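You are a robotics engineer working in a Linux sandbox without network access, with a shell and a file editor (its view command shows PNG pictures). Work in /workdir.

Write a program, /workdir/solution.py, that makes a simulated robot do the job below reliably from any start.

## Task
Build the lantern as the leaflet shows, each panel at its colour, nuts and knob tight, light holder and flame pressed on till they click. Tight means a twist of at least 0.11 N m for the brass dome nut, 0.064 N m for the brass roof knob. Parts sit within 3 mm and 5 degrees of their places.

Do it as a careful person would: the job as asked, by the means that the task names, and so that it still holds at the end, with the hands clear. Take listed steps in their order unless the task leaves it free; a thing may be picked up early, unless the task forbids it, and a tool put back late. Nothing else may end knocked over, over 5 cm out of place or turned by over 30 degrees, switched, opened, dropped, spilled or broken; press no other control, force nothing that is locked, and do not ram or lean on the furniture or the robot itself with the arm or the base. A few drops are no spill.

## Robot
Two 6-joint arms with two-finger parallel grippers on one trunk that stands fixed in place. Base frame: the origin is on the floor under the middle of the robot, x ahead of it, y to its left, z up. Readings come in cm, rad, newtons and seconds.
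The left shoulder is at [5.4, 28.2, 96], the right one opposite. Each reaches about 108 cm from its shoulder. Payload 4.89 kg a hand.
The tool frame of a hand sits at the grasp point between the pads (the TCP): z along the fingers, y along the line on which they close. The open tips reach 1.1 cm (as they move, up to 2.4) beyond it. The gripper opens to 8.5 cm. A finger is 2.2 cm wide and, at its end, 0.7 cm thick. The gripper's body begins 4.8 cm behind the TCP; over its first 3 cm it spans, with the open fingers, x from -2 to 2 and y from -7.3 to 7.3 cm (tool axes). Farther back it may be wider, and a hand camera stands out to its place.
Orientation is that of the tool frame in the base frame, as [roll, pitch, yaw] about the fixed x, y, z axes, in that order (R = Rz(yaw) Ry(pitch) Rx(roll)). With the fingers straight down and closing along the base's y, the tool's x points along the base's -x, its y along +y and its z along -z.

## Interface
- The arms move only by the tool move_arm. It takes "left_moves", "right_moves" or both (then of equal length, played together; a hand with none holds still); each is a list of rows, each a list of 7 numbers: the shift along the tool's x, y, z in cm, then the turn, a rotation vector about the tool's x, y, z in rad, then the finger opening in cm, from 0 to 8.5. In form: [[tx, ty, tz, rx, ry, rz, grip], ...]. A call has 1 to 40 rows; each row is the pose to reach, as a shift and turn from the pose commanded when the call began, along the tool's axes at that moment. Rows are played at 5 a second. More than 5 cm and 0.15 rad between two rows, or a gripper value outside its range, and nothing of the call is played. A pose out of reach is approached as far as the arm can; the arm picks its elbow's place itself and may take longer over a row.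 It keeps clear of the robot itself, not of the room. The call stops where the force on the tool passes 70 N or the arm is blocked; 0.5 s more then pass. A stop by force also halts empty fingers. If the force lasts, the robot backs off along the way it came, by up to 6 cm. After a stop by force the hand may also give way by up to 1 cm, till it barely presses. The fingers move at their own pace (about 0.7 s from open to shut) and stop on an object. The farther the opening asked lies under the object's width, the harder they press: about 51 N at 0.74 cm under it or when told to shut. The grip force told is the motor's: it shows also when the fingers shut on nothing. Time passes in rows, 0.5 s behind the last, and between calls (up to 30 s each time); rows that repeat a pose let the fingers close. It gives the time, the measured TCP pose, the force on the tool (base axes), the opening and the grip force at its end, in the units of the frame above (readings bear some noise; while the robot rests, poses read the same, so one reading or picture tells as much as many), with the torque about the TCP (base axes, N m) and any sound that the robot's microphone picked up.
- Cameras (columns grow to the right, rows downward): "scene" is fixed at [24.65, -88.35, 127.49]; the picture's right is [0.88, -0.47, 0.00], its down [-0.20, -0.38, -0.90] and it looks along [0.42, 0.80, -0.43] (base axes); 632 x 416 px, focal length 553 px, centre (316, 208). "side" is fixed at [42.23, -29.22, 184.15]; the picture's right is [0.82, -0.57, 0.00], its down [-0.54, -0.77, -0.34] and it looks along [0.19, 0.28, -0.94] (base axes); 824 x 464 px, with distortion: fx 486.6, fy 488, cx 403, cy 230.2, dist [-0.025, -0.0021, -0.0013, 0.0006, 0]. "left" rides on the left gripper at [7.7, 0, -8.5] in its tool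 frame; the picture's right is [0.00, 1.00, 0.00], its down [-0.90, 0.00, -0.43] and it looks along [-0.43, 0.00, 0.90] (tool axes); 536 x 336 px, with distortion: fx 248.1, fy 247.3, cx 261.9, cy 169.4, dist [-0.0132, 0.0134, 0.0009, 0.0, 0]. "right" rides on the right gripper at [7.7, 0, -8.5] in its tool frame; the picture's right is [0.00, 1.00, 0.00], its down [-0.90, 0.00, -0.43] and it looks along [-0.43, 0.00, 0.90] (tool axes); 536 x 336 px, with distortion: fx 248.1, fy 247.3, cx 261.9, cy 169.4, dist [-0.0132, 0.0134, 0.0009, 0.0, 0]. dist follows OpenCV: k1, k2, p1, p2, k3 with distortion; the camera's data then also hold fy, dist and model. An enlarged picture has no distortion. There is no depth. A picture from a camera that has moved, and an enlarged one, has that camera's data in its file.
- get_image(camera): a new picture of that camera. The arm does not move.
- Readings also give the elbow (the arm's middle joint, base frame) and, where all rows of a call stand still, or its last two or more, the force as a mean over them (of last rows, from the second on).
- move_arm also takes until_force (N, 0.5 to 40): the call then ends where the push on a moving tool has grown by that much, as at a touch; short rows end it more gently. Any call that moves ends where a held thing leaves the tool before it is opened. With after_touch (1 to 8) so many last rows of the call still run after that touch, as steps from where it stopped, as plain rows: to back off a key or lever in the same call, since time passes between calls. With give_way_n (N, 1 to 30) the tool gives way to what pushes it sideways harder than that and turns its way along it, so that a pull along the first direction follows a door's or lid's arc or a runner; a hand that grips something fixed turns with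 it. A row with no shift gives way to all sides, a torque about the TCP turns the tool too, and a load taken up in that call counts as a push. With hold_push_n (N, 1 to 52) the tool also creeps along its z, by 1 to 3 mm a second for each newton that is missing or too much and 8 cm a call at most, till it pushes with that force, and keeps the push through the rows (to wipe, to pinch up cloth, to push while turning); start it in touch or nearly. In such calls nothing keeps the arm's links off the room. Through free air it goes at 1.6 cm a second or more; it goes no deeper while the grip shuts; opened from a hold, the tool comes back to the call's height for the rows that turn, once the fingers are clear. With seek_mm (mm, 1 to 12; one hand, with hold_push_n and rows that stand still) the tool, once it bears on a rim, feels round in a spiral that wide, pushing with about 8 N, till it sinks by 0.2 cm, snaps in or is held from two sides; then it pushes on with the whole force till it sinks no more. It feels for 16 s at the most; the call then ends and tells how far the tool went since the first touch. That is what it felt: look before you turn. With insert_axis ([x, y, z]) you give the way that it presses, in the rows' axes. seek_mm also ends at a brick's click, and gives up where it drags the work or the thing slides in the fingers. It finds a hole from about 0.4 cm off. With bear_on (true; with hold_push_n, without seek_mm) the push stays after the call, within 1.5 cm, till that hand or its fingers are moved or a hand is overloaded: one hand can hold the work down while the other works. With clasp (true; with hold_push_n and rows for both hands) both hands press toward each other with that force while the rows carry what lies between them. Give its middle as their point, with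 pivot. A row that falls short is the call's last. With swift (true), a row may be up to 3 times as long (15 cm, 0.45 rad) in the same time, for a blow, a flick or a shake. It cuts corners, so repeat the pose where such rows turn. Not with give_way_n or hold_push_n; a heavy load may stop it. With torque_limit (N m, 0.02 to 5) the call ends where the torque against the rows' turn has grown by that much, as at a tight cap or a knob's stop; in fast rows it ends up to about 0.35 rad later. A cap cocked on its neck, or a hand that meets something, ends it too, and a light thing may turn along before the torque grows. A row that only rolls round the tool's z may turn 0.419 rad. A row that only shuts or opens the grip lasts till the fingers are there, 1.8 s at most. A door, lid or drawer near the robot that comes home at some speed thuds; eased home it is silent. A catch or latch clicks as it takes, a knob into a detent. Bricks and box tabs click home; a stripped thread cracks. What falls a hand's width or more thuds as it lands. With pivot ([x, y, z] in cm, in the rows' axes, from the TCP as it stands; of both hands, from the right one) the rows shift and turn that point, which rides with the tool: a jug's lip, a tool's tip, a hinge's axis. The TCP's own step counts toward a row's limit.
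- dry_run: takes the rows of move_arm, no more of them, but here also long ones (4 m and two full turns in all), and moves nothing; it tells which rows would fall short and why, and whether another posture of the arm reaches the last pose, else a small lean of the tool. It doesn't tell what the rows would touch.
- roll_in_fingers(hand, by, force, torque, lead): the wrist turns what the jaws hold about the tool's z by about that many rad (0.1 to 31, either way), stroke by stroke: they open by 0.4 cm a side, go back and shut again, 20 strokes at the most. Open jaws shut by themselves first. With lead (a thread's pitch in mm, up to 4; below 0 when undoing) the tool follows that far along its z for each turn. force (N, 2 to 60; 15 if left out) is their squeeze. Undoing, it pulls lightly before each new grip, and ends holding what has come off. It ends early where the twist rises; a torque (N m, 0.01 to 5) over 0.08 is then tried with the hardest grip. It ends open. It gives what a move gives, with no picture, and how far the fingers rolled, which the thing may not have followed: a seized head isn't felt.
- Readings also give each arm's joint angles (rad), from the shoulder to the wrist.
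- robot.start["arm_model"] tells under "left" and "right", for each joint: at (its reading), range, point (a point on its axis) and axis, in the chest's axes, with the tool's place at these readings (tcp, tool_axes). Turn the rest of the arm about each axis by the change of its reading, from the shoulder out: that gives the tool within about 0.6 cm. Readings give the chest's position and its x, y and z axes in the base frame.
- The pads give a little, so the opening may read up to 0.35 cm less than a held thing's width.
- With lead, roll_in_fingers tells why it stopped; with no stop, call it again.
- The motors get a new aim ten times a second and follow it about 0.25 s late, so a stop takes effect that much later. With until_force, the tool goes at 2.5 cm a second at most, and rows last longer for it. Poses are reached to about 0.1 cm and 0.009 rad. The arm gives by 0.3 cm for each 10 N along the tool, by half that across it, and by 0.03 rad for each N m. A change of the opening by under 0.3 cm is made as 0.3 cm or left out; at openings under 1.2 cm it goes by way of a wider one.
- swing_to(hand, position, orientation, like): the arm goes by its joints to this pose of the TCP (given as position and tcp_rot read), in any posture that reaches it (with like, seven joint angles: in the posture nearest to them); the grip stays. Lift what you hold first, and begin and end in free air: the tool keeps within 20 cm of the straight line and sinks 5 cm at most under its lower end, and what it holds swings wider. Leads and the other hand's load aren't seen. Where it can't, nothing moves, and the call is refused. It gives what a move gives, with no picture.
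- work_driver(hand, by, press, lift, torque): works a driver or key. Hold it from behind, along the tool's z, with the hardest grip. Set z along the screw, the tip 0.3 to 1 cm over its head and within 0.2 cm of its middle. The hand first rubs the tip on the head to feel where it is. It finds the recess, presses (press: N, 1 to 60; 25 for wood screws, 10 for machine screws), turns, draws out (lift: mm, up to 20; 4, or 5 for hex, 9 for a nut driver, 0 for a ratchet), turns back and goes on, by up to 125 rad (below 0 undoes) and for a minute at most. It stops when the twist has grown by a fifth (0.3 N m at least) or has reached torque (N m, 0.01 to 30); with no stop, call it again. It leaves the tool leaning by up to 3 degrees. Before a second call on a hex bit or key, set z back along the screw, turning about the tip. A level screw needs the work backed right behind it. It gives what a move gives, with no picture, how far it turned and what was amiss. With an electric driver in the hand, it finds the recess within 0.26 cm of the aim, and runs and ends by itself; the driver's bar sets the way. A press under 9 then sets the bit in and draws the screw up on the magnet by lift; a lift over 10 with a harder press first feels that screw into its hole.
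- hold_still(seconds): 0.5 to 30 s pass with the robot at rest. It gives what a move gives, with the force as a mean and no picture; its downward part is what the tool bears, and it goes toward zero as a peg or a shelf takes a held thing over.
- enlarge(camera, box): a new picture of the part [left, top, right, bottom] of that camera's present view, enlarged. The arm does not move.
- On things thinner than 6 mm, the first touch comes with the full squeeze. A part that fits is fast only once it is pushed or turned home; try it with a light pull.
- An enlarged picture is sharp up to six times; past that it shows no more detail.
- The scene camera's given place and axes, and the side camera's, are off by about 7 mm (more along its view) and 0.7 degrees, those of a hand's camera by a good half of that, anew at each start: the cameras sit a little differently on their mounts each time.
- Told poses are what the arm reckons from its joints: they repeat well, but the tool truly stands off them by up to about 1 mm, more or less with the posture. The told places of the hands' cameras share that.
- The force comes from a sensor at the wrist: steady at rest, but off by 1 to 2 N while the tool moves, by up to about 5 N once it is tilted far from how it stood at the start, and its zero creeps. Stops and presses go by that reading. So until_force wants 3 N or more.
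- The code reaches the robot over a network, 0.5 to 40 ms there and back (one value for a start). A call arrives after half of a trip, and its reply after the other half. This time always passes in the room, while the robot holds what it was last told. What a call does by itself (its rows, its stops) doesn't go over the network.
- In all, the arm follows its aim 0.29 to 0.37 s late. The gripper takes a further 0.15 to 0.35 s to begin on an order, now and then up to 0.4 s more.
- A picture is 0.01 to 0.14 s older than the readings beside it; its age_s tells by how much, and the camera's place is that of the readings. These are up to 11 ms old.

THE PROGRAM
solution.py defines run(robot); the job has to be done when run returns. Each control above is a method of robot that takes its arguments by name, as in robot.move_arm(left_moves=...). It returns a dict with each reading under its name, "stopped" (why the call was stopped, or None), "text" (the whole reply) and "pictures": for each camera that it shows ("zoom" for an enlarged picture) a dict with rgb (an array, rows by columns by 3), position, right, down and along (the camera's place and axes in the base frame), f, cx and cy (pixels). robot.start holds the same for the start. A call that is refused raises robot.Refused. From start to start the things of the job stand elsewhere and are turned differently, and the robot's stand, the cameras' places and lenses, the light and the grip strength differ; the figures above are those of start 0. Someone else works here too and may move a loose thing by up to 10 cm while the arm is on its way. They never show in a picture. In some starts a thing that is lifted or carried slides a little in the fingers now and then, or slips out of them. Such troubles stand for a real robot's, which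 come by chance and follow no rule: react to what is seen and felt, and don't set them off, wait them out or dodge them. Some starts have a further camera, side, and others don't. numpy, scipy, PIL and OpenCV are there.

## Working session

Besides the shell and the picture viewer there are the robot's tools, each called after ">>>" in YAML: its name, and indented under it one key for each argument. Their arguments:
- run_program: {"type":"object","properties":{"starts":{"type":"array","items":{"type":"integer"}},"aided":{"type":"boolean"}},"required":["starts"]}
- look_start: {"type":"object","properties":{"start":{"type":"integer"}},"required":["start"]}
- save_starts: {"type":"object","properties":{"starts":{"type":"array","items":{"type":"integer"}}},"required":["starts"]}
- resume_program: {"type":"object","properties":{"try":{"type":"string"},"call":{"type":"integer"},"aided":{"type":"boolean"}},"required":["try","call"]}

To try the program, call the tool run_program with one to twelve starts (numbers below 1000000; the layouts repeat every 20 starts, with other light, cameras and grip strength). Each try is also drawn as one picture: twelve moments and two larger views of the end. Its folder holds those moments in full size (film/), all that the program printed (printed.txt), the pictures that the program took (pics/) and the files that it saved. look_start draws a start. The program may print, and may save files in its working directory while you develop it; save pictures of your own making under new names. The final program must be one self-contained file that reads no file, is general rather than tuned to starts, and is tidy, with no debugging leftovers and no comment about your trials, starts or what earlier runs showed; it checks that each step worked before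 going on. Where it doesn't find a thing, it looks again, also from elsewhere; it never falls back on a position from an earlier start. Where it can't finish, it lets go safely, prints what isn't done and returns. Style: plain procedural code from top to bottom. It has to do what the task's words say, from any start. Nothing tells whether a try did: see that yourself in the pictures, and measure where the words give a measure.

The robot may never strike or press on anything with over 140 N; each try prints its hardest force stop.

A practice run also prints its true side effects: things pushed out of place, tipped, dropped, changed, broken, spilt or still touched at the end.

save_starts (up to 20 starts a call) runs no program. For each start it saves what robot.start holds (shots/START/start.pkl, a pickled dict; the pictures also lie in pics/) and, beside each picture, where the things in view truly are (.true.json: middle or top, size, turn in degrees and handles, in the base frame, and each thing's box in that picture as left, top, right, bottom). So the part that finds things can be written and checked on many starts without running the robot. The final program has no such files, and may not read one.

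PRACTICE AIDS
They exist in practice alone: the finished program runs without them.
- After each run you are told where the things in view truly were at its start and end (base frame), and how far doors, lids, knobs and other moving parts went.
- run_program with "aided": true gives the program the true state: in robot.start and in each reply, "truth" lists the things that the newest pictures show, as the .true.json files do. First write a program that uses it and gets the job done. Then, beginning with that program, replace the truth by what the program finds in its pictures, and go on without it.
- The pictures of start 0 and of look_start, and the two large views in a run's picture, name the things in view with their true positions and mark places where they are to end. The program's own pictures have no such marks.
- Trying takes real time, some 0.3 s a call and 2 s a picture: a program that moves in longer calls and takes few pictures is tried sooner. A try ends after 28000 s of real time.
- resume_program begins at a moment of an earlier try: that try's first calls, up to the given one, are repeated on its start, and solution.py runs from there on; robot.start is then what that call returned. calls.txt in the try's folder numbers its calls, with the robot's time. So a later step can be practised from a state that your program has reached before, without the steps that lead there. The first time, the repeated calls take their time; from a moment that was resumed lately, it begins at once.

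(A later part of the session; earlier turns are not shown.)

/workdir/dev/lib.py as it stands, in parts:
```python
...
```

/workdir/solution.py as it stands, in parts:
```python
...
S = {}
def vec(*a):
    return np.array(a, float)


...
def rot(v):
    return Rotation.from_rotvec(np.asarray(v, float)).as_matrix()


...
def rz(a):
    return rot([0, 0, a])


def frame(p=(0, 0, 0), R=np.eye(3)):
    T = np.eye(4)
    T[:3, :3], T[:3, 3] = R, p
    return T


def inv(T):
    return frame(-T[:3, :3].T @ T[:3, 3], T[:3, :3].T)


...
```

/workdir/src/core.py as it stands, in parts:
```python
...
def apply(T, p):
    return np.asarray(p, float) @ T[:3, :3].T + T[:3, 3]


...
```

```bash
cd /workdir; D=$(ls -d runs/*/ | tail -1); cat ${D}log.txt; cat > /tmp/h.py <<E
import sys; sys.path.insert(0,'src')
from core import *
import pickle,glob
o=pickle.load(open('${D}hand.pkl','rb')); ims=[]
for k,(T,c) in enumerate(o):
    a,b=np.meshgrid(np.arange(-12,12,1/16),np.arange(-24,4,1/16))
    P=np.stack([0*a,a,b] if k<3 else [a,0*a,b],-1)
    W=apply(T,P)-c['position']; z=W@c['along']
    im=cv2.remap(c['rgb'],(W@c['right']/z*c['f']+c['cx']).astype('f4'),(W@c['down']/z*c['f']+c['cy']).astype('f4'),1)
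    im=(255*(im/255.)**.6).astype('u1')
    for g in range(0,28,2):
        cv2.line(im,(0,g*16),(384,g*16),(255,0,0) if g==24 else (0,140,255),1); cv2.line(im,(g*16,0),(g*16,448),(255,0,0) if g==12 else (0,140,255),1)
    ims.append(im)
z=cv2.imread(sorted(glob.glob('${D}pics/*zoom.png'))[-1])[:,:,::-1]
ims.append(cv2.resize(z,(448*z.shape[1]//z.shape[0],448))[:,150:550])
cv2.imwrite('/tmp/a.png',np.hstack(ims)[:,:,::-1])
E
python3 /tmp/h.py
```

```text
[68.93, -16.94, 87.99] None
w 0.6 49.5
[-0.3, -0.63, 0.16] [0.07, 0.04, 0.01]
lifted [-0.22, -0.24, -2.6] [-0.05, 0.09, 0.0]
[0.0, -1.5, -0.8] None
[{'name': 'lantern base', 'centre': [68.4, -12.0, 81.9], 'size': [14.0, 14.0, 15.7], 'yaw': -111.0, 'tilt': 0, 'foot_top_z': [74.0, 89.7]}]
```

View /tmp/a.png

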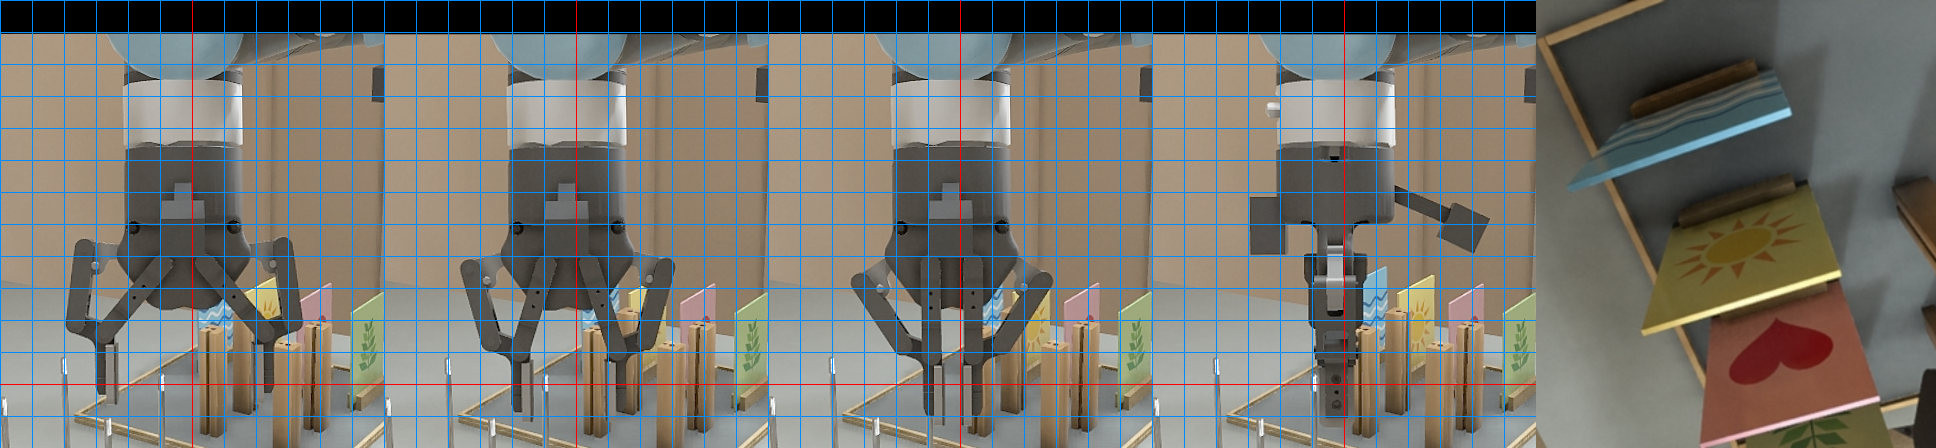

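```bash
cd /workdir
cat > src/vision.py <<'E'


# ---------------------------------------------------------------- pictures and outline fitting

def as_view(camera, picture):
    axes = np.array([picture['right'], picture['down'], picture['along']], float).T
    told = frame(picture['position'], Rotation.from_matrix(axes).as_matrix())
    return {'camera': camera, 'told': told, 'f': picture['f'], 'centre': vec(picture['cx'], picture['cy']),
            'rgb': np.asarray(picture['rgb'], np.float32)}


def eye(view):
    """True pose of the camera that took this view."""
    return view['told'] @ S['fix', view['camera']]


def to_pixels(view, q):
    return q[..., :2] / np.maximum(q[..., 2:], 0.5) * view['f'] + view['centre']


def project(view, p):
    return to_pixels(view, apply(inv(eye(view)), p))


def on_level(view, uv, z):
    """Where the rays through these pixels meet the level plane at height z."""
    E = eye(view)
    xy = (np.asarray(uv, float) - view['centre']) / view['f']
    ray = np.concatenate([xy, np.ones_like(xy[..., :1])], -1) @ E[:3, :3].T
    return E[:3, 3] + ray * ((z - E[2, 3]) / np.minimum(ray[..., 2:], -1e-3))


def channel(view, name):
    """A picture in which one kind of surface stands out."""
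    if name not in view:
        r, g, b = cv2.split(cv2.GaussianBlur(view['rgb'], (0, 0), 0.8))
        light = 0.5 * np.log((r + g + b) / 3 + 12)
        warm, gold = (r - b) / (r + b + 16), (g - b) / (g + b + 16)
        view.update(light=light, dark=-light, warm=warm, gold=gold, any=cv2.merge([light, warm, gold]))
    return view[name]


def sample(image, uv):
    uv = np.asarray(uv, np.float32)
    return cv2.remap(image, uv[..., 0], uv[..., 1], cv2.INTER_LINEAR, borderMode=cv2.BORDER_REPLICATE)


def hull(uv):
    return cv2.convexHull(uv.astype(np.float32), returnPoints=False)[:, 0]


def inside(polygon, uv, margin):
    edge = np.roll(polygon, -1, 0) - polygon
    normal = np.c_[edge[:, 1], -edge[:, 0]] / (np.linalg.norm(edge, axis=1)[:, None] + 1e-9)
    return (uv @ normal.T - (polygon * normal).sum(1)).max(1) < margin


def outline(view, pieces, covers, T, spacing=4.0):
    """Points, in the part's frame, along the visible outline of convex pieces, with their outward picture normals."""
    def polygon(vertices):
        uv = to_pixels(view, apply(T, vertices))
        order = hull(uv)
        return vertices[order], uv[order], apply(T, vertices[order])[:, 2]

    shapes = [polygon(p) for p in pieces]
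    masks = [polygon(p)[1] for p in covers]
    height, width = view['rgb'].shape[:2]
    points, normals = [np.zeros((0, 3))], [np.zeros((0, 2))]
    for i, (P, uv, depth) in enumerate(shapes):
        edge = np.roll(uv, -1, 0) - uv
        length = np.linalg.norm(edge, axis=1) + 1e-9
        end = np.cumsum(length)
        s = np.arange(spacing / 2, end[-1], max(spacing, end[-1] / 300))
        k = np.searchsorted(end, s)
        t = (1 - (end[k] - s) / length[k])[:, None]
        j = (k + 1) % len(P)
        at = uv[k] + t * edge[k]
        t = t * depth[k, None] / (t * depth[k, None] + (1 - t) * depth[j, None])
        keep = (at > 4).all(1) & (at < (width - 5, height - 5)).all(1)
        for other in masks + [shape[1] for n, shape in enumerate(shapes) if n != i]:
            keep &= ~inside(other, at, 2.0)
        points.append((P[k] + t * (P[j] - P[k]))[keep])
        normals.append((np.c_[edge[k, 1], -edge[k, 0]] / length[k, None])[keep])
    return np.concatenate(points), np.concatenate(normals)


def edge_profiles(view, name, uv, normals, reach):
    """Strength of the step from inside to outside, at each offset along each normal."""
    stride = max(1.0, reach / 14)
    t = np.arange(-np.ceil(reach / stride) - 2, np.ceil(reach / stride) + 3) * stride
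    line = uv[:, None] + normals[:, None] * t[None, :, None]
    side = 1.3 * normals[:, None, ::-1] * (1, -1)
    value = sum(sample(channel(view, name), line + k * side) for k in (-1, 0, 1)) / 3
    step = (value[:, :-4] + 2 * value[:, 1:-3] - 2 * value[:, 3:-1] - value[:, 4:]) / 3
    return t[2:-2], np.linalg.norm(step, axis=2) if step.ndim == 3 else step


def edge_offsets(view, name, uv, normals, reach):
    t, step = edge_profiles(view, name, uv, normals, reach)
    k = np.argmax((np.maximum(step, 0) ** 0.7 * np.exp(-(t / reach) ** 2))[:, 1:-1], 1) + 1
    rows = np.arange(len(k))
    for _ in range(2):
        k = np.clip(k + np.argmax([step[rows, k + d] for d in (-1, 0, 1)], 0) - 1, 1, len(t) - 2)
    a, b, c = (step[rows, k + d] for d in (-1, 0, 1))
    peak = (b >= a) & (b >= c)
    return t[k] + np.clip((a - c) / (2 * np.minimum(a - 2 * b + c, -1e-6)), -0.5, 0.5) * (t[1] - t[0]), b * peak


def fit(model, place, spread, views, reaches=(0.4, 0.25, 0.15, 0.08, 0.05), x=None):
    """Fits parameters x, so that the model at place(x, view), in camera axes, lies on the edges in the views.

    spread is how far each parameter is expected from zero. Returns x and the share of the outline that lies on an edge.
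    """
    spread = np.asarray(spread, float)
    x = np.zeros(len(spread)) if x is None else np.array(x, float)
    share = 0.0
    for reach in reaches:
        J, miss, weight, tolerance = [], [], [], []
        for view in views:
            T = place(x, view)
            nudged = [place(x + 1e-4 * e, view) for e in np.eye(len(x))]
            hands = [apply(inv(T), cover) for cover in view.get('fingers', [])]
            for name, pieces, covers in model:
                P, N = outline(view, pieces, covers + hands, T)
                if len(P) < 3:
                    continue
                q = apply(T, P)
                uv = to_pixels(view, q)
                scale = view['f'] / np.median(q[:, 2])
                offset, strength = edge_offsets(view, name, uv, N, max(3.0, reach * scale))
                J.append(np.stack([((to_pixels(view, apply(M, P)) - uv) * N).sum(1) / 1e-4 for M in nudged], 1) / scale)
                miss.append(offset / scale)
                weight.append(np.clip((strength - 0.02) / 0.08, 0, 1))
                tolerance.append(np.full(len(P), max(0.025, 1.2 / scale)))
        if not J:
            return x, 0.0
        J, miss, weight, tolerance = map(np.concatenate, (J, miss, weight, tolerance))
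        dx = np.zeros(len(x))
        for width in np.geomspace(reach, reach / 5, 6):
            w = weight / (1 + ((miss - J @ dx) / np.maximum(width, tolerance / 2)) ** 2) ** 2 / (2 * tolerance) ** 2
            dx = np.linalg.solve(J.T @ (J * w[:, None]) + np.diag(spread ** -2.0), J.T @ (w * miss) - x / spread ** 2)
        x = x + dx
        share = float(np.mean((np.abs(miss - J @ dx) < tolerance) * np.minimum(1, 3 * weight)))
    return x, share


def shifted(T, x):
    """T moved by x[:3] and turned by x[3:6] about its own origin, in the axes that T is given in."""
    return frame(T[:3, 3] + x[:3], rot(x[3:6]) @ T[:3, :3])


def box(x, y, z):
    """Corners of a box; each side is a range or a half-width."""
    sides = [s if np.ndim(s) else (-s, s) for s in (x, y, z)]
    return np.array([[a, b, c] for a in sides[0] for b in sides[1] for c in sides[2]], float)


def lathe(profile, at=(0, 0), sides=32):
    """Vertices of a round body from its (radius, height) pairs."""
    a = np.arange(sides) * 2 * np.pi / sides
    return np.concatenate([np.c_[at[0] + r * np.cos(a), at[1] + r * np.sin(a), np.full(sides, z)] for r, z in profile])
E
cat > dev/lib.py <<'E'
import json,glob,os,pickle,sys
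for _f in os.environ.get('PARTS','core vision').split():
    exec(open(f'/workdir/src/{_f}.py').read())
np.set_printoptions(suppress=True,linewidth=180,precision=3)
for c in ('left','right','scene','side'): S['fix',c]=np.eye(4)
def load(run,n,cam):
    f=glob.glob(f'/workdir/runs/{run}*/pics/{n:03d}_*.png')[0]
    p=json.load(open(f[:-4]+'.json')); p['rgb']=cv2.imread(f)[:,:,::-1].copy()
    return as_view(cam,p)
def draw(view,model,T,up=1):
    im=np.ascontiguousarray(cv2.resize(view['rgb'],None,fx=up,fy=up,interpolation=cv2.INTER_CUBIC).clip(0,255).astype('u1'))
    hands=[apply(inv(T),c) for c in view.get('fingers',[])]
    for name,pieces,covers in model:
        P,N=outline(view,pieces,covers+hands,T)
        for u in (to_pixels(view,apply(T,P))+.5)*up-.5:
            cv2.circle(im,(int(round(u[0]*16)),int(round(u[1]*16))),10,(0,255,255),-1,cv2.LINE_AA,4)
    return im
def sheet(ims,out='/tmp/a.png',cols=3):
    H=max(i.shape[0] for i in ims);W=max(i.shape[1] for i in ims)
    M=np.zeros((H*((len(ims)+cols-1)//cols),W*cols,3),'u1')
    for k,i in enumerate(ims): M[k//cols*H:k//cols*H+i.shape[0],k%cols*W:k%cols*W+i.shape[1]]=i
    cv2.imwrite(out,M[:,:,::-1])
def geofit(build,g0,views,place,gs,reaches=(.25,.15,.1,.06,.05)):
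    """joint fit of geometry and pose: build(g)->model, place(g,view)->T"""
    g=np.array(g0,float); g0=g.copy()
    for reach in reaches:
        obs=[]
        for v in views:
            T=place(g,v)
            for k,(name,pieces,covers) in enumerate(build(g)):
                P,N=outline(v,pieces,covers,T)
                if len(P)<3: continue
                q=apply(T,P);uv=to_pixels(v,q);sc=v['f']/np.median(q[:,2])
                o,s=edge_offsets(v,name,uv,N,max(3,reach*sc)); m=s>0.04
                obs.append((v,k,(uv+N*o[:,None])[m],sc))
        def res(g):
            M=build(g); out=[]
            for v,k,e,sc in obs:
                T=place(g,v); d=[]
                for p in M[k][1]:
                    uv=to_pixels(v,apply(T,p)); pg=uv[hull(uv)]; ed=np.roll(pg,-1,0)-pg
                    n=np.c_[ed[:,1],-ed[:,0]]/(np.linalg.norm(ed,axis=1)[:,None]+1e-9)
                    d.append((e@n.T-(pg*n).sum(1)).max(1))
                out.append(np.min(d,0)/sc/0.02)
            return np.concatenate(out+[(g-g0)/gs])
        r=least_squares(res,g,loss='cauchy',f_scale=max(.5,reach/.1),diff_step=None,max_nfev=15); g=r.x
    print('inl',np.mean(np.abs(r.fun)<1.25).round(2),'med',(np.median(np.abs(r.fun))*.2).round(3),'mm')
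    return g
E
cat > dev/g1.py <<'E'
exec(open('/workdir/dev/lib.py').read())
R='003'
vb=[load(R,n,'right') for n in (56,57,58,61,62,63,65,66,67)]
vf=[load(R,n,'right') for n in (20,36,52)]
def base(g):
    a,rimz,ti,to,tl,rr,rt,sr,sz,fl=g
    C=[(sx*a,sy*a) for sx in(-1,1) for sy in (-1,1)]
    rods=[lathe([(.33,fl),(.33,15.7)],c,12) for c in C]
    tabs=[box((ti,to),tl,(rimz-.0,rimz))@rz(k*np.pi/2).T for k in range(4)]
    return [('light',[t],rods) for t in tabs]+[('warm',[box(7,7,(0,rimz))],rods),('gold',[lathe([(sr,sz-.2),(sr,sz-.08),(sr-.08,sz)])],[])]+[('any',[lathe([(rr,13),(rr,15.6),(rt,15.7)],c)],[lathe([(.45,12.5),(.45,13.5)],c,12)]) for c in C]
def fr(g):
    a,r,h=g
    return [('dark',[lathe([(r,1)],(sx*a,sy*a))],[]) for sx in(-1,1) for sy in (-1,1)]+[('warm',[box(7,7,(0,1))],[])]
B0=frame([74.2,-12.2,74],rz(np.radians(-3))); F0=frame([81.4,-33.8,75.6],rz(np.radians(-2)))
gb=[5,1.8,6.2,7,2,.3,.22,.4,1.7,1.2]
def place(x,v):
    T=shifted(B0,[x[6],x[7],0,0,0,x[8]]) if any(v is w for w in vb) else shifted(F0,[x[9],x[10],0,0,0,x[11]])
    return inv(v['told']@shifted(np.eye(4),x[:6]))@T
x,s=fit(base(gb),place,[.4]*3+[.01]*3+[.3,.3,.02]*2,vb,(1,.8,.6,.4,.25,.15,.1)); print(x,s)
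g=geofit(lambda g:base(g[12:]),list(x)+gb,vb,place,np.array([.4]*3+[.01]*3+[.3,.3,.02]*2+[.2]*10)); print(g)
pickle.dump(g,open('/tmp/g.pkl','wb'))
sheet([draw(v,base(g[12:]),place(g,v)) for v in vb[:6]])
E
python3 dev/g1.py
```

```text
[ 0.069 -0.231  0.065  0.006 -0.001  0.     0.106 -0.035  0.004  0.     0.     0.   ] 0.7515884041786194
inl 0.65 med 0.151 mm
[-2.563 -0.01  -0.321 -0.005  0.132 -0.26   0.082  0.355  0.293  0.     0.    -0.     5.036  2.179  6.243  7.045  1.981  0.248  0.168  0.413  2.131  1.2  ]
```

View /tmp/a.png

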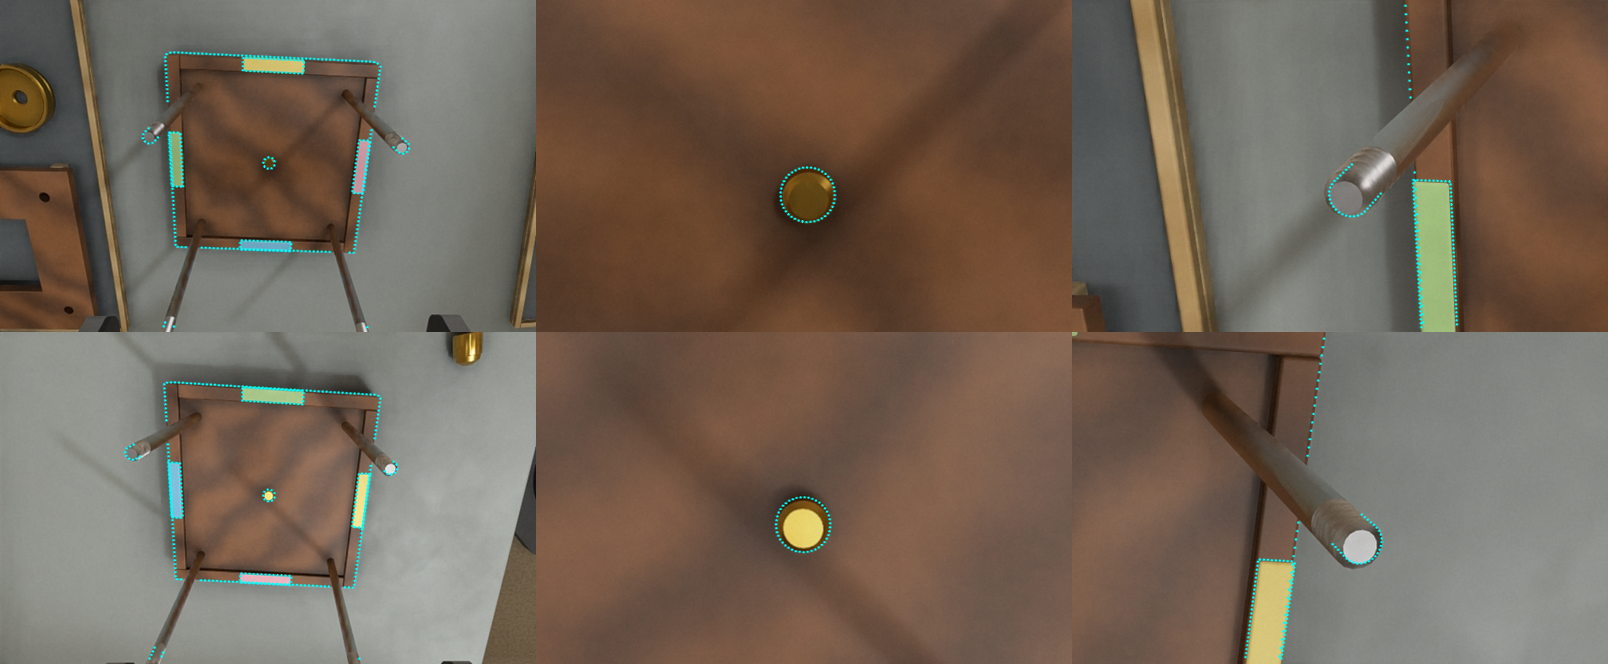

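```bash
cd /workdir; cat > src/core.py <<'E'
"""Builds the printed lantern. Lengths are in cm, angles in rad, poses are 4 x 4 matrices in the base frame."""
import cv2
import numpy as np
from scipy.spatial import cKDTree
from scipy.spatial.transform import Rotation

QUARTER = np.pi / 2
UP = np.array([0.0, 0.0, 1.0])
S = {}                                  # the robot, its latest readings and what has been found so far


class Trouble(Exception):
    """A step went wrong; it may be tried again."""


# ---------------------------------------------------------------- geometry

def vec(*a):
    return np.array(a, float)


def norm(v):
    return float(np.linalg.norm(v))


def unit(v):
    return np.asarray(v, float) / norm(v)


def wrap(a, period=2 * np.pi):
    return (a + period / 2) % period - period / 2


def rot(v):
    return cv2.Rodrigues(np.array(v, float))[0]


def rotvec(R):
    return Rotation.from_matrix(R).as_rotvec()


def rz(a):
    return rot([0, 0, a])


def frame(p=(0, 0, 0), R=np.eye(3)):
    T = np.eye(4)
    T[:3, :3], T[:3, 3] = R, p
    return T


def inv(T):
    return frame(-T[:3, :3].T @ T[:3, 3], T[:3, :3].T)


def apply(T, p):
    return np.asarray(p, float) @ T[:3, :3].T + T[:3, 3]


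def bearing(v):
    return float(np.arctan2(v[1], v[0]))


def level(a):
    return vec(np.cos(a), np.sin(a), 0)


def raised(T, dz):
    return frame(T[:3, 3] + dz * UP, T[:3, :3])


def shifted(T, x):
    """T moved by x[:3] and turned by x[3:6] about its own origin, in the axes that T is given in."""
    return frame(T[:3, 3] + x[:3], rot(x[3:6]) @ T[:3, :3])


def down(p, yaw=0.0, lean=0.0):
    """Tool pose with the fingers down and the camera facing along yaw; lean tips the fingers that way."""
    return frame(p, rz(yaw) @ np.diag([-1.0, 1.0, -1.0]) @ rot([0, -lean, 0]))


def box(x, y, z):
    """Corners of a box; each side is a range or a half-width."""
    sides = [s if np.ndim(s) else (-s, s) for s in (x, y, z)]
    return np.array([[a, b, c] for a in sides[0] for b in sides[1] for c in sides[2]], float)


def lathe(profile, at=(0, 0), sides=32):
    """Vertices of a round body from its (radius, height) pairs."""
    a = np.arange(sides) * 2 * np.pi / sides
    return np.concatenate([np.c_[at[0] + r * np.cos(a), at[1] + r * np.sin(a), np.full(sides, z)] for r, z in profile])
E
python3 - <<'E'
import re
s=open('/workdir/src/vision.py').read()
s=s[:s.index('\n\ndef shifted')]
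s=s.replace("""def eye(view):""",'''def look(hand, target=None, radius=None):
    """A picture from a hand's camera: all of its view, or enlarged to show this radius round the target."""
    lens = S['lens', hand]
    height, width = lens['rgb'].shape[:2]
    window = [0, 0, width, height]
    if target is not None:
        q = apply(inv(tcp(hand) @ S['mount', hand] @ S['fix', hand]), target)
        half = np.clip(radius * lens['f'] / max(q[2], 1.0), height / 12, height / 2) * vec(width / height, 1)
        middle = np.clip(to_pixels(lens, q), half, (width, height) - half)
        window = [int(round(c)) for c in (*(middle - half), *(middle + half))]
    view = as_view(hand, S['robot'].enlarge(camera=hand, box=window)['pictures']['zoom'])
    view['tool'] = view['told'] @ inv(S['mount', hand])
    view['fingers'] = [apply(inv(eye(view)) @ view['tool'], piece) for piece in finger_shapes(opening(hand))]
    return view


def eye(view):''')
open('/workdir/src/vision.py','w').write(s)
E
cat > src/motion.py <<'E'


# ---------------------------------------------------------------- the arms

ARM_SPAN, WRIST_SIDE, WRIST_OFFSET, HAND_LENGTH, ROLL_LIMIT = 81.7, 13.4, 10.0, 24.2, 2.97


def note(reply):
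    S['now'] = reply
    return reply


def tcp(hand):
    now = S['now']
    return frame(now[hand + '_position'], Rotation.from_euler('xyz', now[hand + '_tcp_rot']).as_matrix())


def opening(hand):
    return S['now'][hand + '_gripper_width']


def tip_reach(width):
    """How far the fingertips stand beyond the TCP at this opening."""
    return float(np.interp(width, (0, 1.5, 3, 4, 5, 6, 7, 8.5), (2.36, 2.40, 2.31, 2.22, 2.08, 1.87, 1.6, 1.06)))


def finger_shapes(width):
    """Convex pieces, in tool axes, that cover both fingers."""
    tip, y = tip_reach(width), width / 2
    pad = box(1.15, (y, y + 0.9), (tip - 3.9, tip + 0.05))
    link = np.r_[box(1.8, (y, y + 3.0), (tip - 4.5, tip - 3.6)), box(1.9, (0.5, 7.0), (-8, -7))]
    return [piece * (1, side, 1) for piece in (pad, link) for side in (1, -1)]


def posture(hand, T):
    """For a tool pose: how much reach the arm has left, the arm's heading, and the wrist's roll."""
    side = 1 if hand == 'right' else -1
    wrist = T[:3, 3] - HAND_LENGTH * T[:3, 2] - S['shoulder', hand]
    heading = bearing(wrist) - side * np.arcsin(min(1.0, WRIST_SIDE / norm(wrist[:2])))
    axis = np.cross(T[:3, 2], level(heading + QUARTER))
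    if norm(axis) < 0.35:
        return -10.0, heading, 0.0
    axis = unit(axis)
    joint = wrist - WRIST_OFFSET * axis
    roll = np.arctan2(-axis @ T[:3, 1], -axis @ T[:3, 0])
    return ARM_SPAN - np.hypot(joint @ level(heading), joint[2]), heading, roll


def reachable(hand, *poses, spare=0.3):
    return all(slack > spare and abs(roll) < ROLL_LIMIT for slack, _, roll in (posture(hand, T) for T in poses))


def swing_and_yaw(T):
    axis = np.cross(-UP, T[:3, 2])
    swing = axis * np.arctan2(norm(axis), -T[2, 2]) / max(norm(axis), 1e-9)
    return swing, bearing(-rot(-swing) @ T[:3, 0])


def between(hand, A, B, step, turn):
    """Poses along the straight way from A to B; the wrist rolls the way round that its joint allows."""
    (swing_a, yaw_a), (swing_b, yaw_b) = swing_and_yaw(A), swing_and_yaw(B)
    allowed = sum(posture(hand, B)[1:]) - sum(posture(hand, A)[1:])
    spin = allowed + wrap(yaw_b - yaw_a - allowed)
    n = int(np.ceil(max(1.0, norm(B[:3, 3] - A[:3, 3]) / step, (abs(spin) + norm(swing_b - swing_a)) / turn)))
    return [frame(A[:3, 3] + t * (B[:3, 3] - A[:3, 3]),
                  rot(swing_a + t * (swing_b - swing_a)) @ down((0, 0, 0), yaw_a + t * spin)[:3, :3])
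            for t in np.arange(1, n + 1) / n]


def play(hand, poses, **options):
    """One move_arm call through these poses. Keeps track of the pose that is commanded afterwards."""
    start = S['aim', hand]
    steps = [inv(start) @ T for T in poses]
    rows = [[float(x) for x in (*D[:3, 3], *rotvec(D[:3, :3]), S['grip', hand])] for D in steps]
    reply = note(S['robot'].move_arm(**{hand + '_moves': rows}, **options))
    now, aim = tcp(hand), poses[-1]
    way = aim[:3, 3] - start[:3, 3]
    if reply['stopped'] and norm(way) > 1e-3:
        aim = frame(start[:3, 3] + unit(way) * ((now[:3, 3] - start[:3, 3]) @ unit(way)), aim[:3, :3])
    if 'hold_push_n' in options or norm(now[:3, 3] - aim[:3, 3]) > 0.6:
        aim = frame(now[:3, 3], aim[:3, :3])
    S['aim', hand] = now if norm(rotvec(now[:3, :3].T @ aim[:3, :3])) > 0.04 else aim
    return reply


def go(hand, *targets, grip=None, step=4.0, turn=0.14):
    """Moves through free air, by straight lines, from target to target."""
    if grip is not None:
        S['grip', hand] = grip
    poses = [S['aim', hand]]
    for T in targets:
        poses += between(hand, poses[-1], T, step, turn) + [T]
    poses = poses[1:]
    while poses:
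        turned = [norm(rotvec(S['aim', hand][:3, :3].T @ T[:3, :3])) > 2.9 for T in poses[:40]]
        n = turned.index(True) if any(turned) else len(turned)
        reply = play(hand, poses[:n])
        if reply['stopped']:
            raise Trouble('the %s hand was stopped on its way: %s' % (hand, reply['stopped']))
        poses = poses[n:]
    if norm(tcp(hand)[:3, 3] - targets[-1][:3, 3]) > 1.0:
        raise Trouble('the %s hand did not get where it was sent' % hand)


def begin(robot):
    S.clear()
    S['robot'] = robot
    start = note(robot.start)
    for hand in ('left', 'right'):
        S['aim', hand], S['grip', hand] = tcp(hand), 8.5
        S['shoulder', hand] = vec(*start['chest position']) + start['arm_model'][hand]['point'][0]
        S['lens', hand] = as_view(hand, start['pictures'][hand])
        S['mount', hand] = inv(tcp(hand)) @ S['lens', hand]['told']
        S['fix', hand] = np.eye(4)
E
cat > dev/x4.py <<'E'

import pickle
LOG=[]
def P(*a): LOG.append(' '.join(str(x) for x in a))
def aimed(target,yaw,lean,dist,roll=0):
    T=down((0,0,0),yaw,lean); T[:3,:3]=T[:3,:3]@rz(roll)
    T[:3,3]=target-dist*T[:3,2]; return T
def run(robot):
    np.set_printoptions(suppress=True,linewidth=200,precision=3)
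    begin(robot); h='right'; V={}
    def keep(k,v):
        v['rgb']=v['rgb'].astype('u1'); V.setdefault(k,[]).append(v)
    tr=robot.start['truth']; V['truth']=tr
    get=lambda n:[vec(*t['centre']) for t in tr if n in t['name']]
    b=get('base')[0]; b[2]=76
    go('left',down([58,38,108]))
    for p in ([62,-18,108],[60,-42,106],[76,-50,102],[76,-30,102]):
        go(h,down(p)); keep('survey',look(h))
    for T in [down(b+(-5,0,20),y) for y in (1.75,0,-1.75)]+[aimed(b+(0,0,4),y,l,19,r) for y,l,r in ((1.3,.42,-1.3),(0,.45,0),(-1.3,.42,1.3))]:
        go(h,T); keep('calib',look(h,b+(0,0,1),10.5)); P(posture(h,T),S['now'][h+'_joint angles'])
    for c in ((-5,-5),(-5,5)):
        t=b+rz(np.radians([t['yaw'] for t in tr if 'base' in t['name']][0]+90))@vec(*c,13.7)
        for y in (0,1.57):
            go(h,down(t+(0,0,4.5),y)); keep('rod',look(h,t,1.5))
    go(h,down(b+(-5,-25,20)))
    for n,rad,dz in (('roof',5.5,9),('frame',9,13),('light',3,8),('nut',2.5,8)):
        t=get(n)[0]
        for y in (0,1.3):
            go(h,down(t+(-1-3*(n=='frame'),0,dz),y)); keep(n,look(h,t,rad))
    go(h,down([60,-40,100]))
    h='left'
    for p in ([60,20,112],[74,18,108]):
        go(h,down(p)); keep('lsurvey',look(h))
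    t=sorted(get('post'),key=lambda p:p[0]-p[1])[0]+(0,0,6)
    for T in [down(t+(0,0,7),y) for y in (1.2,-.4,-2.0)]+[aimed(t,y,l,9,r) for y,l,r in ((0,.45,0),(-1.3,.4,1.3))]:
        go(h,T); keep('lcalib',look(h,t-(0,0,3),4.5)); P(posture(h,T),S['now'][h+'_joint angles'])
    for n in ('green','yellow'):
        t=get(n)[0]; go(h,down(t+(-5,0,16))); keep('panel',look(h,t+(0,0,2),6.5))
    pickle.dump(V,open('views.pkl','wb'))
    open('log.txt','w').write('\n'.join(LOG))
E
cat src/core.py src/motion.py src/vision.py dev/x4.py > solution.py; sed -i "s/'core vision'/'core motion vision'/" dev/lib.py
```

```text
(no output)
```

>>> run_program:
  starts: [0,1,6,11,13,17]
  aided: true

```text
start 0: the program ran to its end; ended at 113 s after 66 calls; force stops 0; side effects: none; picture: runs/006_start0/film.png
truly, at the start (base frame, cm): lantern base middle [74.2, -12.2, 81.9], turned -93.0 degrees; grooved corner post middle [64.6, 19.3, 80.6], turned -84.0 degrees; yellow sun panel middle [75.8, 30.4, 80.5], turned -84.0 degrees; grooved corner post middle [65.2, 12.3, 80.6], turned 6.0 degrees; green leaf panel middle [62.2, 29.1, 80.5], turned -84.0 degrees; grooved corner post middle [73.5, 20.1, 80.6], turned 96.0 degrees; blue wave panel middle [82.5, 31.1, 80.5], turned -84.0 degrees; grooved corner post middle [74.2, 13.2, 80.6], turned -84.0 degrees; pink heart panel middle [69.0, 29.7, 80.5], turned -84.0 degrees; battery tea light middle [69.5, -37.5, 76.1], turned -92.0 degrees; lantern top frame middle [81.4, -33.8, 76.1], turned -92.0 degrees; lantern roof middle [81.0, -48.3, 77.0], turned -92.0 degrees; brass dome nut middle [61.2, -21.6, 74.9], turned -169.0 degrees; brass dome nut middle [62.9, -33.3, 75.5], turned -92.0 degrees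; brass dome nut middle [62.7, -38.3, 75.5], turned -92.0 degrees; brass dome nut middle [67.7, -43.1, 75.5], turned -150.0 degrees
truly, at the end (base frame, cm): lantern base middle [74.2, -12.2, 81.9], turned -93.0 degrees; grooved corner post middle [64.6, 19.3, 80.6], turned -84.0 degrees; yellow sun panel middle [75.8, 30.4, 80.5], turned -84.0 degrees; grooved corner post middle [65.2, 12.3, 80.6], turned 6.0 degrees; green leaf panel middle [62.2, 29.1, 80.5], turned -84.0 degrees; grooved corner post middle [73.5, 20.1, 80.6], turned 96.0 degrees; blue wave panel middle [82.5, 31.1, 80.5], turned -84.0 degrees; grooved corner post middle [74.2, 13.2, 80.6], turned -84.0 degrees; pink heart panel middle [69.0, 29.7, 80.5], turned -84.0 degrees; battery tea light middle [69.5, -37.5, 76.1], turned -92.0 degrees; lantern top frame middle [81.4, -33.8, 76.1], turned -92.0 degrees; lantern roof middle [81.0, -48.3, 77.0], turned -92.0 degrees; brass dome nut middle [61.2, -21.6, 74.9], turned -169.0 degrees; brass dome nut middle [62.9, -33.3, 75.5], turned -92.0 degrees; brass dome nut middle [62.7, -38.3, 75.5], turned -92.0 degrees; brass dome nut middle [67.7, -43.1, 75.5], turned -150.0 degrees

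start 1: the program ran to its end; ended at 115 s after 66 calls; force stops 0; side effects: none; picture: runs/006_start1/film.png
truly, at the start (base frame, cm): lantern base middle [86.2, -17.1, 81.9], turned -100.0 degrees; grooved corner post middle [75.6, 11.5, 80.6], turned -90.0 degrees; yellow sun panel middle [87.8, 21.5, 80.5], turned -90.0 degrees; grooved corner post middle [75.6, 4.5, 80.6], turned 0.0 degrees; green leaf panel middle [74.2, 21.5, 80.5], turned -90.0 degrees; grooved corner post middle [84.6, 11.5, 80.6], turned 90.0 degrees; blue wave panel middle [94.6, 21.5, 80.5], turned -90.0 degrees; grooved corner post middle [84.6, 4.5, 80.6], turned -90.0 degrees; pink heart panel middle [81.0, 21.5, 80.5], turned -90.0 degrees; battery tea light middle [77.7, -42.8, 76.1], turned -37.0 degrees; lantern top frame middle [91.2, -37.6, 76.1], turned -95.0 degrees; lantern roof middle [90.0, -52.0, 77.0], turned -95.0 degrees; brass dome nut middle [73.2, -31.1, 75.5], turned -95.0 degrees; brass dome nut middle [72.8, -36.1, 75.5], turned -95.0 degrees; brass dome nut middle [70.7, -42.1, 75.5], turned 9.0 degrees; brass dome nut middle [72.0, -46.0, 75.5], turned -95.0 degrees
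truly, at the end (base frame, cm): lantern base middle [86.2, -17.1, 81.9], turned -100.0 degrees; grooved corner post middle [75.6, 11.5, 80.6], turned -90.0 degrees; yellow sun panel middle [87.8, 21.5, 80.5], turned -90.0 degrees; grooved corner post middle [75.6, 4.5, 80.6], turned 0.0 degrees; green leaf panel middle [74.2, 21.5, 80.5], turned -90.0 degrees; grooved corner post middle [84.6, 11.5, 80.6], turned 90.0 degrees; blue wave panel middle [94.6, 21.5, 80.5], turned -90.0 degrees; grooved corner post middle [84.6, 4.5, 80.6], turned -90.0 degrees; pink heart panel middle [81.0, 21.5, 80.5], turned -90.0 degrees; battery tea light middle [77.7, -42.8, 76.1], turned -37.0 degrees; lantern top frame middle [91.2, -37.6, 76.1], turned -95.0 degrees; lantern roof middle [90.0, -52.0, 77.0], turned -95.0 degrees; brass dome nut middle [73.2, -31.1, 75.5], turned -95.0 degrees; brass dome nut middle [72.8, -36.1, 75.5], turned -95.0 degrees; brass dome nut middle [70.7, -42.1, 75.5], turned 9.0 degrees; brass dome nut middle [72.0, -46.0, 75.5], turned -95.0 degrees

start 6: the program ran to its end; ended at 112 s after 66 calls; force stops 0; side effects: none; picture: runs/006_start6/film.png
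truly, at the start (base frame, cm): lantern base middle [81.0, -12.5, 81.9], turned -90.0 degrees; grooved corner post middle [68.8, 18.7, 80.6], turned -90.0 degrees; yellow sun panel middle [81.1, 28.6, 80.5], turned -90.0 degrees; grooved corner post middle [68.8, 11.7, 80.6], turned 0.0 degrees; green leaf panel middle [67.5, 28.7, 80.5], turned -90.0 degrees; grooved corner post middle [77.8, 18.6, 80.6], turned 90.0 degrees; blue wave panel middle [87.9, 28.5, 80.5], turned -90.0 degrees; grooved corner post middle [77.8, 11.6, 80.6], turned -90.0 degrees; pink heart panel middle [74.3, 28.6, 80.5], turned -90.0 degrees; battery tea light middle [74.8, -37.5, 76.1], turned -90.0 degrees; lantern top frame middle [89.5, -30.1, 76.0], turned 86.0 degrees; lantern roof middle [88.8, -45.1, 77.0], turned -13.0 degrees; brass dome nut middle [68.1, -28.5, 75.5], turned -90.0 degrees; brass dome nut middle [65.9, -32.8, 75.5], turned -134.0 degrees; brass dome nut middle [68.1, -38.5, 75.5], turned -90.0 degrees; brass dome nut middle [68.1, -43.5, 75.5], turned -90.0 degrees
truly, at the end (base frame, cm): lantern base middle [81.0, -12.5, 81.9], turned -90.0 degrees; grooved corner post middle [68.8, 18.7, 80.6], turned -90.0 degrees; yellow sun panel middle [81.1, 28.6, 80.5], turned -90.0 degrees; grooved corner post middle [68.8, 11.7, 80.6], turned 0.0 degrees; green leaf panel middle [67.5, 28.7, 80.5], turned -90.0 degrees; grooved corner post middle [77.8, 18.6, 80.6], turned 90.0 degrees; blue wave panel middle [87.9, 28.5, 80.5], turned -90.0 degrees; grooved corner post middle [77.8, 11.6, 80.6], turned -90.0 degrees; pink heart panel middle [74.3, 28.6, 80.5], turned -90.0 degrees; battery tea light middle [74.8, -37.5, 76.1], turned -90.0 degrees; lantern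 top frame middle [89.5, -30.1, 76.0], turned 86.0 degrees; lantern roof middle [88.8, -45.1, 77.0], turned -13.0 degrees; brass dome nut middle [68.1, -28.5, 75.5], turned -90.0 degrees; brass dome nut middle [65.9, -32.8, 75.5], turned -134.0 degrees; brass dome nut middle [68.1, -38.5, 75.5], turned -90.0 degrees; brass dome nut middle [68.1, -43.5, 75.5], turned -90.0 degrees

start 11: the program ran to its end; ended at 114 s after 66 calls; force stops 0; side effects: none; picture: runs/006_start11/film.png
truly, at the start (base frame, cm): lantern base middle [72.0, -8.7, 81.9], turned -89.0 degrees; grooved corner post middle [58.9, 23.4, 80.6], turned -90.0 degrees; yellow sun panel middle [71.1, 33.4, 80.5], turned -90.0 degrees; grooved corner post middle [58.9, 16.4, 80.6], turned 0.0 degrees; green leaf panel middle [57.5, 33.4, 80.5], turned -90.0 degrees; grooved corner post middle [67.9, 23.4, 80.6], turned 90.0 degrees; blue wave panel middle [77.9, 33.4, 80.5], turned -90.0 degrees; grooved corner post middle [67.9, 16.4, 80.6], turned -90.0 degrees; pink heart panel middle [64.3, 33.4, 80.5], turned -90.0 degrees; battery tea light middle [64.0, -30.8, 76.1], turned -91.0 degrees; lantern top frame middle [75.8, -26.9, 76.1], turned -91.0 degrees; lantern roof middle [74.7, -41.9, 77.0], turned -157.0 degrees; brass dome nut middle [58.6, -19.7, 75.5], turned 59.0 degrees; brass dome nut middle [57.3, -26.7, 75.5], turned -91.0 degrees; brass dome nut middle [57.3, -31.7, 75.5], turned -91.0 degrees; brass dome nut middle [57.2, -36.7, 75.5], turned -91.0 degrees
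truly, at the end (base frame, cm): lantern base middle [72.0, -8.7, 81.9], turned -89.0 degrees; grooved corner post middle [58.9, 23.4, 80.6], turned -90.0 degrees; yellow sun panel middle [71.1, 33.4, 80.5], turned -90.0 degrees; grooved corner post middle [58.9, 16.4, 80.6], turned 0.0 degrees; green leaf panel middle [57.5, 33.4, 80.5], turned -90.0 degrees; grooved corner post middle [67.9, 23.4, 80.6], turned 90.0 degrees; blue wave panel middle [77.9, 33.4, 80.5], turned -90.0 degrees; grooved corner post middle [67.9, 16.4, 80.6], turned -90.0 degrees; pink heart panel middle [64.3, 33.4, 80.5], turned -90.0 degrees; battery tea light middle [64.0, -30.8, 76.1], turned -91.0 degrees; lantern top frame middle [75.8, -26.9, 76.1], turned -91.0 degrees; lantern roof middle [74.7, -41.9, 77.0], turned -157.0 degrees; brass dome nut middle [58.6, -19.7, 75.5], turned 59.0 degrees; brass dome nut middle [57.3, -26.7, 75.5], turned -91.0 degrees; brass dome nut middle [57.3, -31.7, 75.5], turned -91.0 degrees; brass dome nut middle [57.2, -36.7, 75.5], turned -91.0 degrees

start 13: the program ran to its end; ended at 115 s after 68 calls; force stops 0; side effects: none; picture: runs/006_start13/film.png
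truly, at the start (base frame, cm): lantern base middle [71.8, -7.5, 81.9], turned -97.0 degrees; grooved corner post middle [60.4, 26.1, 80.6], turned -96.0 degrees; yellow sun panel middle [73.6, 34.8, 80.5], turned -96.0 degrees; grooved corner post middle [59.7, 19.2, 80.6], turned -6.0 degrees; green leaf panel middle [60.0, 36.2, 80.5], turned -96.0 degrees; grooved corner post middle [69.3, 25.2, 80.6], turned 84.0 degrees; blue wave panel middle [80.3, 34.1, 80.5], turned -96.0 degrees; grooved corner post middle [68.6, 18.3, 80.6], turned -96.0 degrees; pink heart panel middle [66.8, 35.5, 80.5], turned -96.0 degrees; battery tea light middle [64.8, -32.5, 76.1], turned -90.0 degrees; lantern top frame middle [76.6, -28.5, 76.1], turned -90.0 degrees; lantern roof middle [76.6, -43.0, 77.0], turned -90.0 degrees; brass dome nut middle [53.2, -18.4, 74.9], turned -4.0 degrees; brass dome nut middle [58.1, -28.5, 75.5], turned -90.0 degrees; brass dome nut middle [58.1, -33.5, 75.5], turned -90.0 degrees; brass dome nut middle [58.1, -38.5, 75.5], turned -90.0 degrees
truly, at the end (base frame, cm): lantern base middle [71.8, -7.5, 81.9], turned -97.0 degrees; grooved corner post middle [60.4, 26.1, 80.6], turned -96.0 degrees; yellow sun panel middle [73.6, 34.8, 80.5], turned -96.0 degrees; grooved corner post middle [59.7, 19.2, 80.6], turned -6.0 degrees; green leaf panel middle [60.0, 36.2, 80.5], turned -96.0 degrees; grooved corner post middle [69.3, 25.2, 80.6], turned 84.0 degrees; blue wave panel middle [80.3, 34.1, 80.5], turned -96.0 degrees; grooved corner post middle [68.6, 18.3, 80.6], turned -96.0 degrees; pink heart panel middle [66.8, 35.5, 80.5], turned -96.0 degrees; battery tea light middle [64.8, -32.5, 76.1], turned -90.0 degrees; lantern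 top frame middle [76.6, -28.5, 76.1], turned -90.0 degrees; lantern roof middle [76.6, -43.0, 77.0], turned -90.0 degrees; brass dome nut middle [53.2, -18.4, 74.9], turned -4.0 degrees; brass dome nut middle [58.1, -28.5, 75.5], turned -90.0 degrees; brass dome nut middle [58.1, -33.5, 75.5], turned -90.0 degrees; brass dome nut middle [58.1, -38.5, 75.5], turned -90.0 degrees

start 17: the program ran to its end; ended at 110 s after 66 calls; force stops 0; side effects: none; picture: runs/006_start17/film.png
truly, at the start (base frame, cm): lantern base middle [79.9, -21.5, 81.9], turned -93.0 degrees; grooved corner post middle [71.0, 8.8, 80.6], turned -88.0 degrees; yellow sun panel middle [82.9, 19.3, 80.5], turned -88.0 degrees; grooved corner post middle [71.3, 1.8, 80.6], turned 2.0 degrees; green leaf panel middle [69.3, 18.7, 80.5], turned -88.0 degrees; grooved corner post middle [80.0, 9.2, 80.6], turned 92.0 degrees; blue wave panel middle [89.6, 19.6, 80.5], turned -88.0 degrees; grooved corner post middle [80.3, 2.2, 80.6], turned -88.0 degrees; pink heart panel middle [76.1, 19.0, 80.5], turned -88.0 degrees; battery tea light middle [74.1, -47.9, 76.1], turned 179.0 degrees; lantern top frame middle [86.4, -43.1, 76.1], turned -91.0 degrees; lantern roof middle [82.4, -57.5, 77.0], turned -28.0 degrees; brass dome nut middle [66.1, -35.2, 75.5], turned 163.0 degrees; brass dome nut middle [66.3, -42.4, 75.5], turned 180.0 degrees; brass dome nut middle [66.6, -47.3, 75.5], turned 127.0 degrees; brass dome nut middle [70.3, -52.8, 75.5], turned 68.0 degrees
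truly, at the end (base frame, cm): lantern base middle [79.9, -21.5, 81.9], turned -93.0 degrees; grooved corner post middle [71.0, 8.8, 80.6], turned -88.0 degrees; yellow sun panel middle [82.9, 19.3, 80.5], turned -88.0 degrees; grooved corner post middle [71.3, 1.8, 80.6], turned 2.0 degrees; green leaf panel middle [69.3, 18.7, 80.5], turned -88.0 degrees; grooved corner post middle [80.0, 9.2, 80.6], turned 92.0 degrees; blue wave panel middle [89.6, 19.6, 80.5], turned -88.0 degrees; grooved corner post middle [80.3, 2.2, 80.6], turned -88.0 degrees; pink heart panel middle [76.1, 19.0, 80.5], turned -88.0 degrees; battery tea light middle [74.1, -47.9, 76.1], turned 179.0 degrees; lantern top frame middle [86.4, -43.1, 76.1], turned -91.0 degrees; lantern roof middle [82.4, -57.5, 77.0], turned -28.0 degrees; brass dome nut middle [66.1, -35.2, 75.5], turned 163.0 degrees; brass dome nut middle [66.3, -42.4, 75.5], turned 180.0 degrees; brass dome nut middle [66.6, -47.3, 75.5], turned 127.0 degrees; brass dome nut middle [70.3, -52.8, 75.5], turned 68.0 degrees
```

```bash
cd /workdir; ls runs; cat runs/*_start1/log.txt | sed 's/np.float64//g' | cut -c1-150
```

```text
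002_start0
003_start0
004_start0
005_start0
006_start0
006_start1
006_start11
006_start13
006_start17
006_start6
((9.461877407509675), (0.14979692218595445), (1.6002030778140455)) [0.15, 0.768, 0.0, 0.965, 1.73, 1.573, -1.6]
((9.461877407509675), (0.14979692218595445), (-0.14979692218595445)) [0.148, 0.766, 0.0, 0.97, 1.735, 1.567, 0.148]
((9.461877407509675), (0.14979692218595445), (-1.8997969221859545)) [0.148, 0.764, 0.0, 0.974, 1.74, 1.569, 1.901]
((13.13926668519683), (-0.07285855126991014), (2.654575730397263)) [-0.073, 0.688, 0.0, 1.148, 1.923, 1.159, -2.653]
((22.827138992820956), (0.1816243786593442), (-0.16388239483234737)) [0.18, 0.522, 0.0, 1.536, 2.505, 1.649, 0.164]
((2.7517900369665114), (0.3506266816081173), (-2.958188256074041)) [0.351, 1.018, 0.0, 0.515, 1.496, 1.993, 2.964]
((13.341316580059257), (-0.23577749099889866), (1.4357774909988985)) [0.236, 0.693, 0.0, 1.161, 1.852, 1.573, 1.435]
((13.341316580059257), (-0.23577749099889866), (-0.1642225090011014)) [0.236, 0.691, 0.0, 1.164, 1.857, 1.571, -0.166]
((13.341316580059257), (-0.23577749099889866), (-1.7642225090011014)) [0.236, 0.693, 0.0, 1.161, 1.852, 1.569, -1.765]
((26.724683753479304), (-0.2909162578501552), (0.26334241261670976)) [0.291, 0.482, 0.0, 1.667, 2.581, 1.695, 0.262]
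((21.05852978557912), (-0.06959597996368014), (-2.503694274222365)) [0.068, 0.539, 0.0, 1.471, 2.152, 1.192, -2.503]
```

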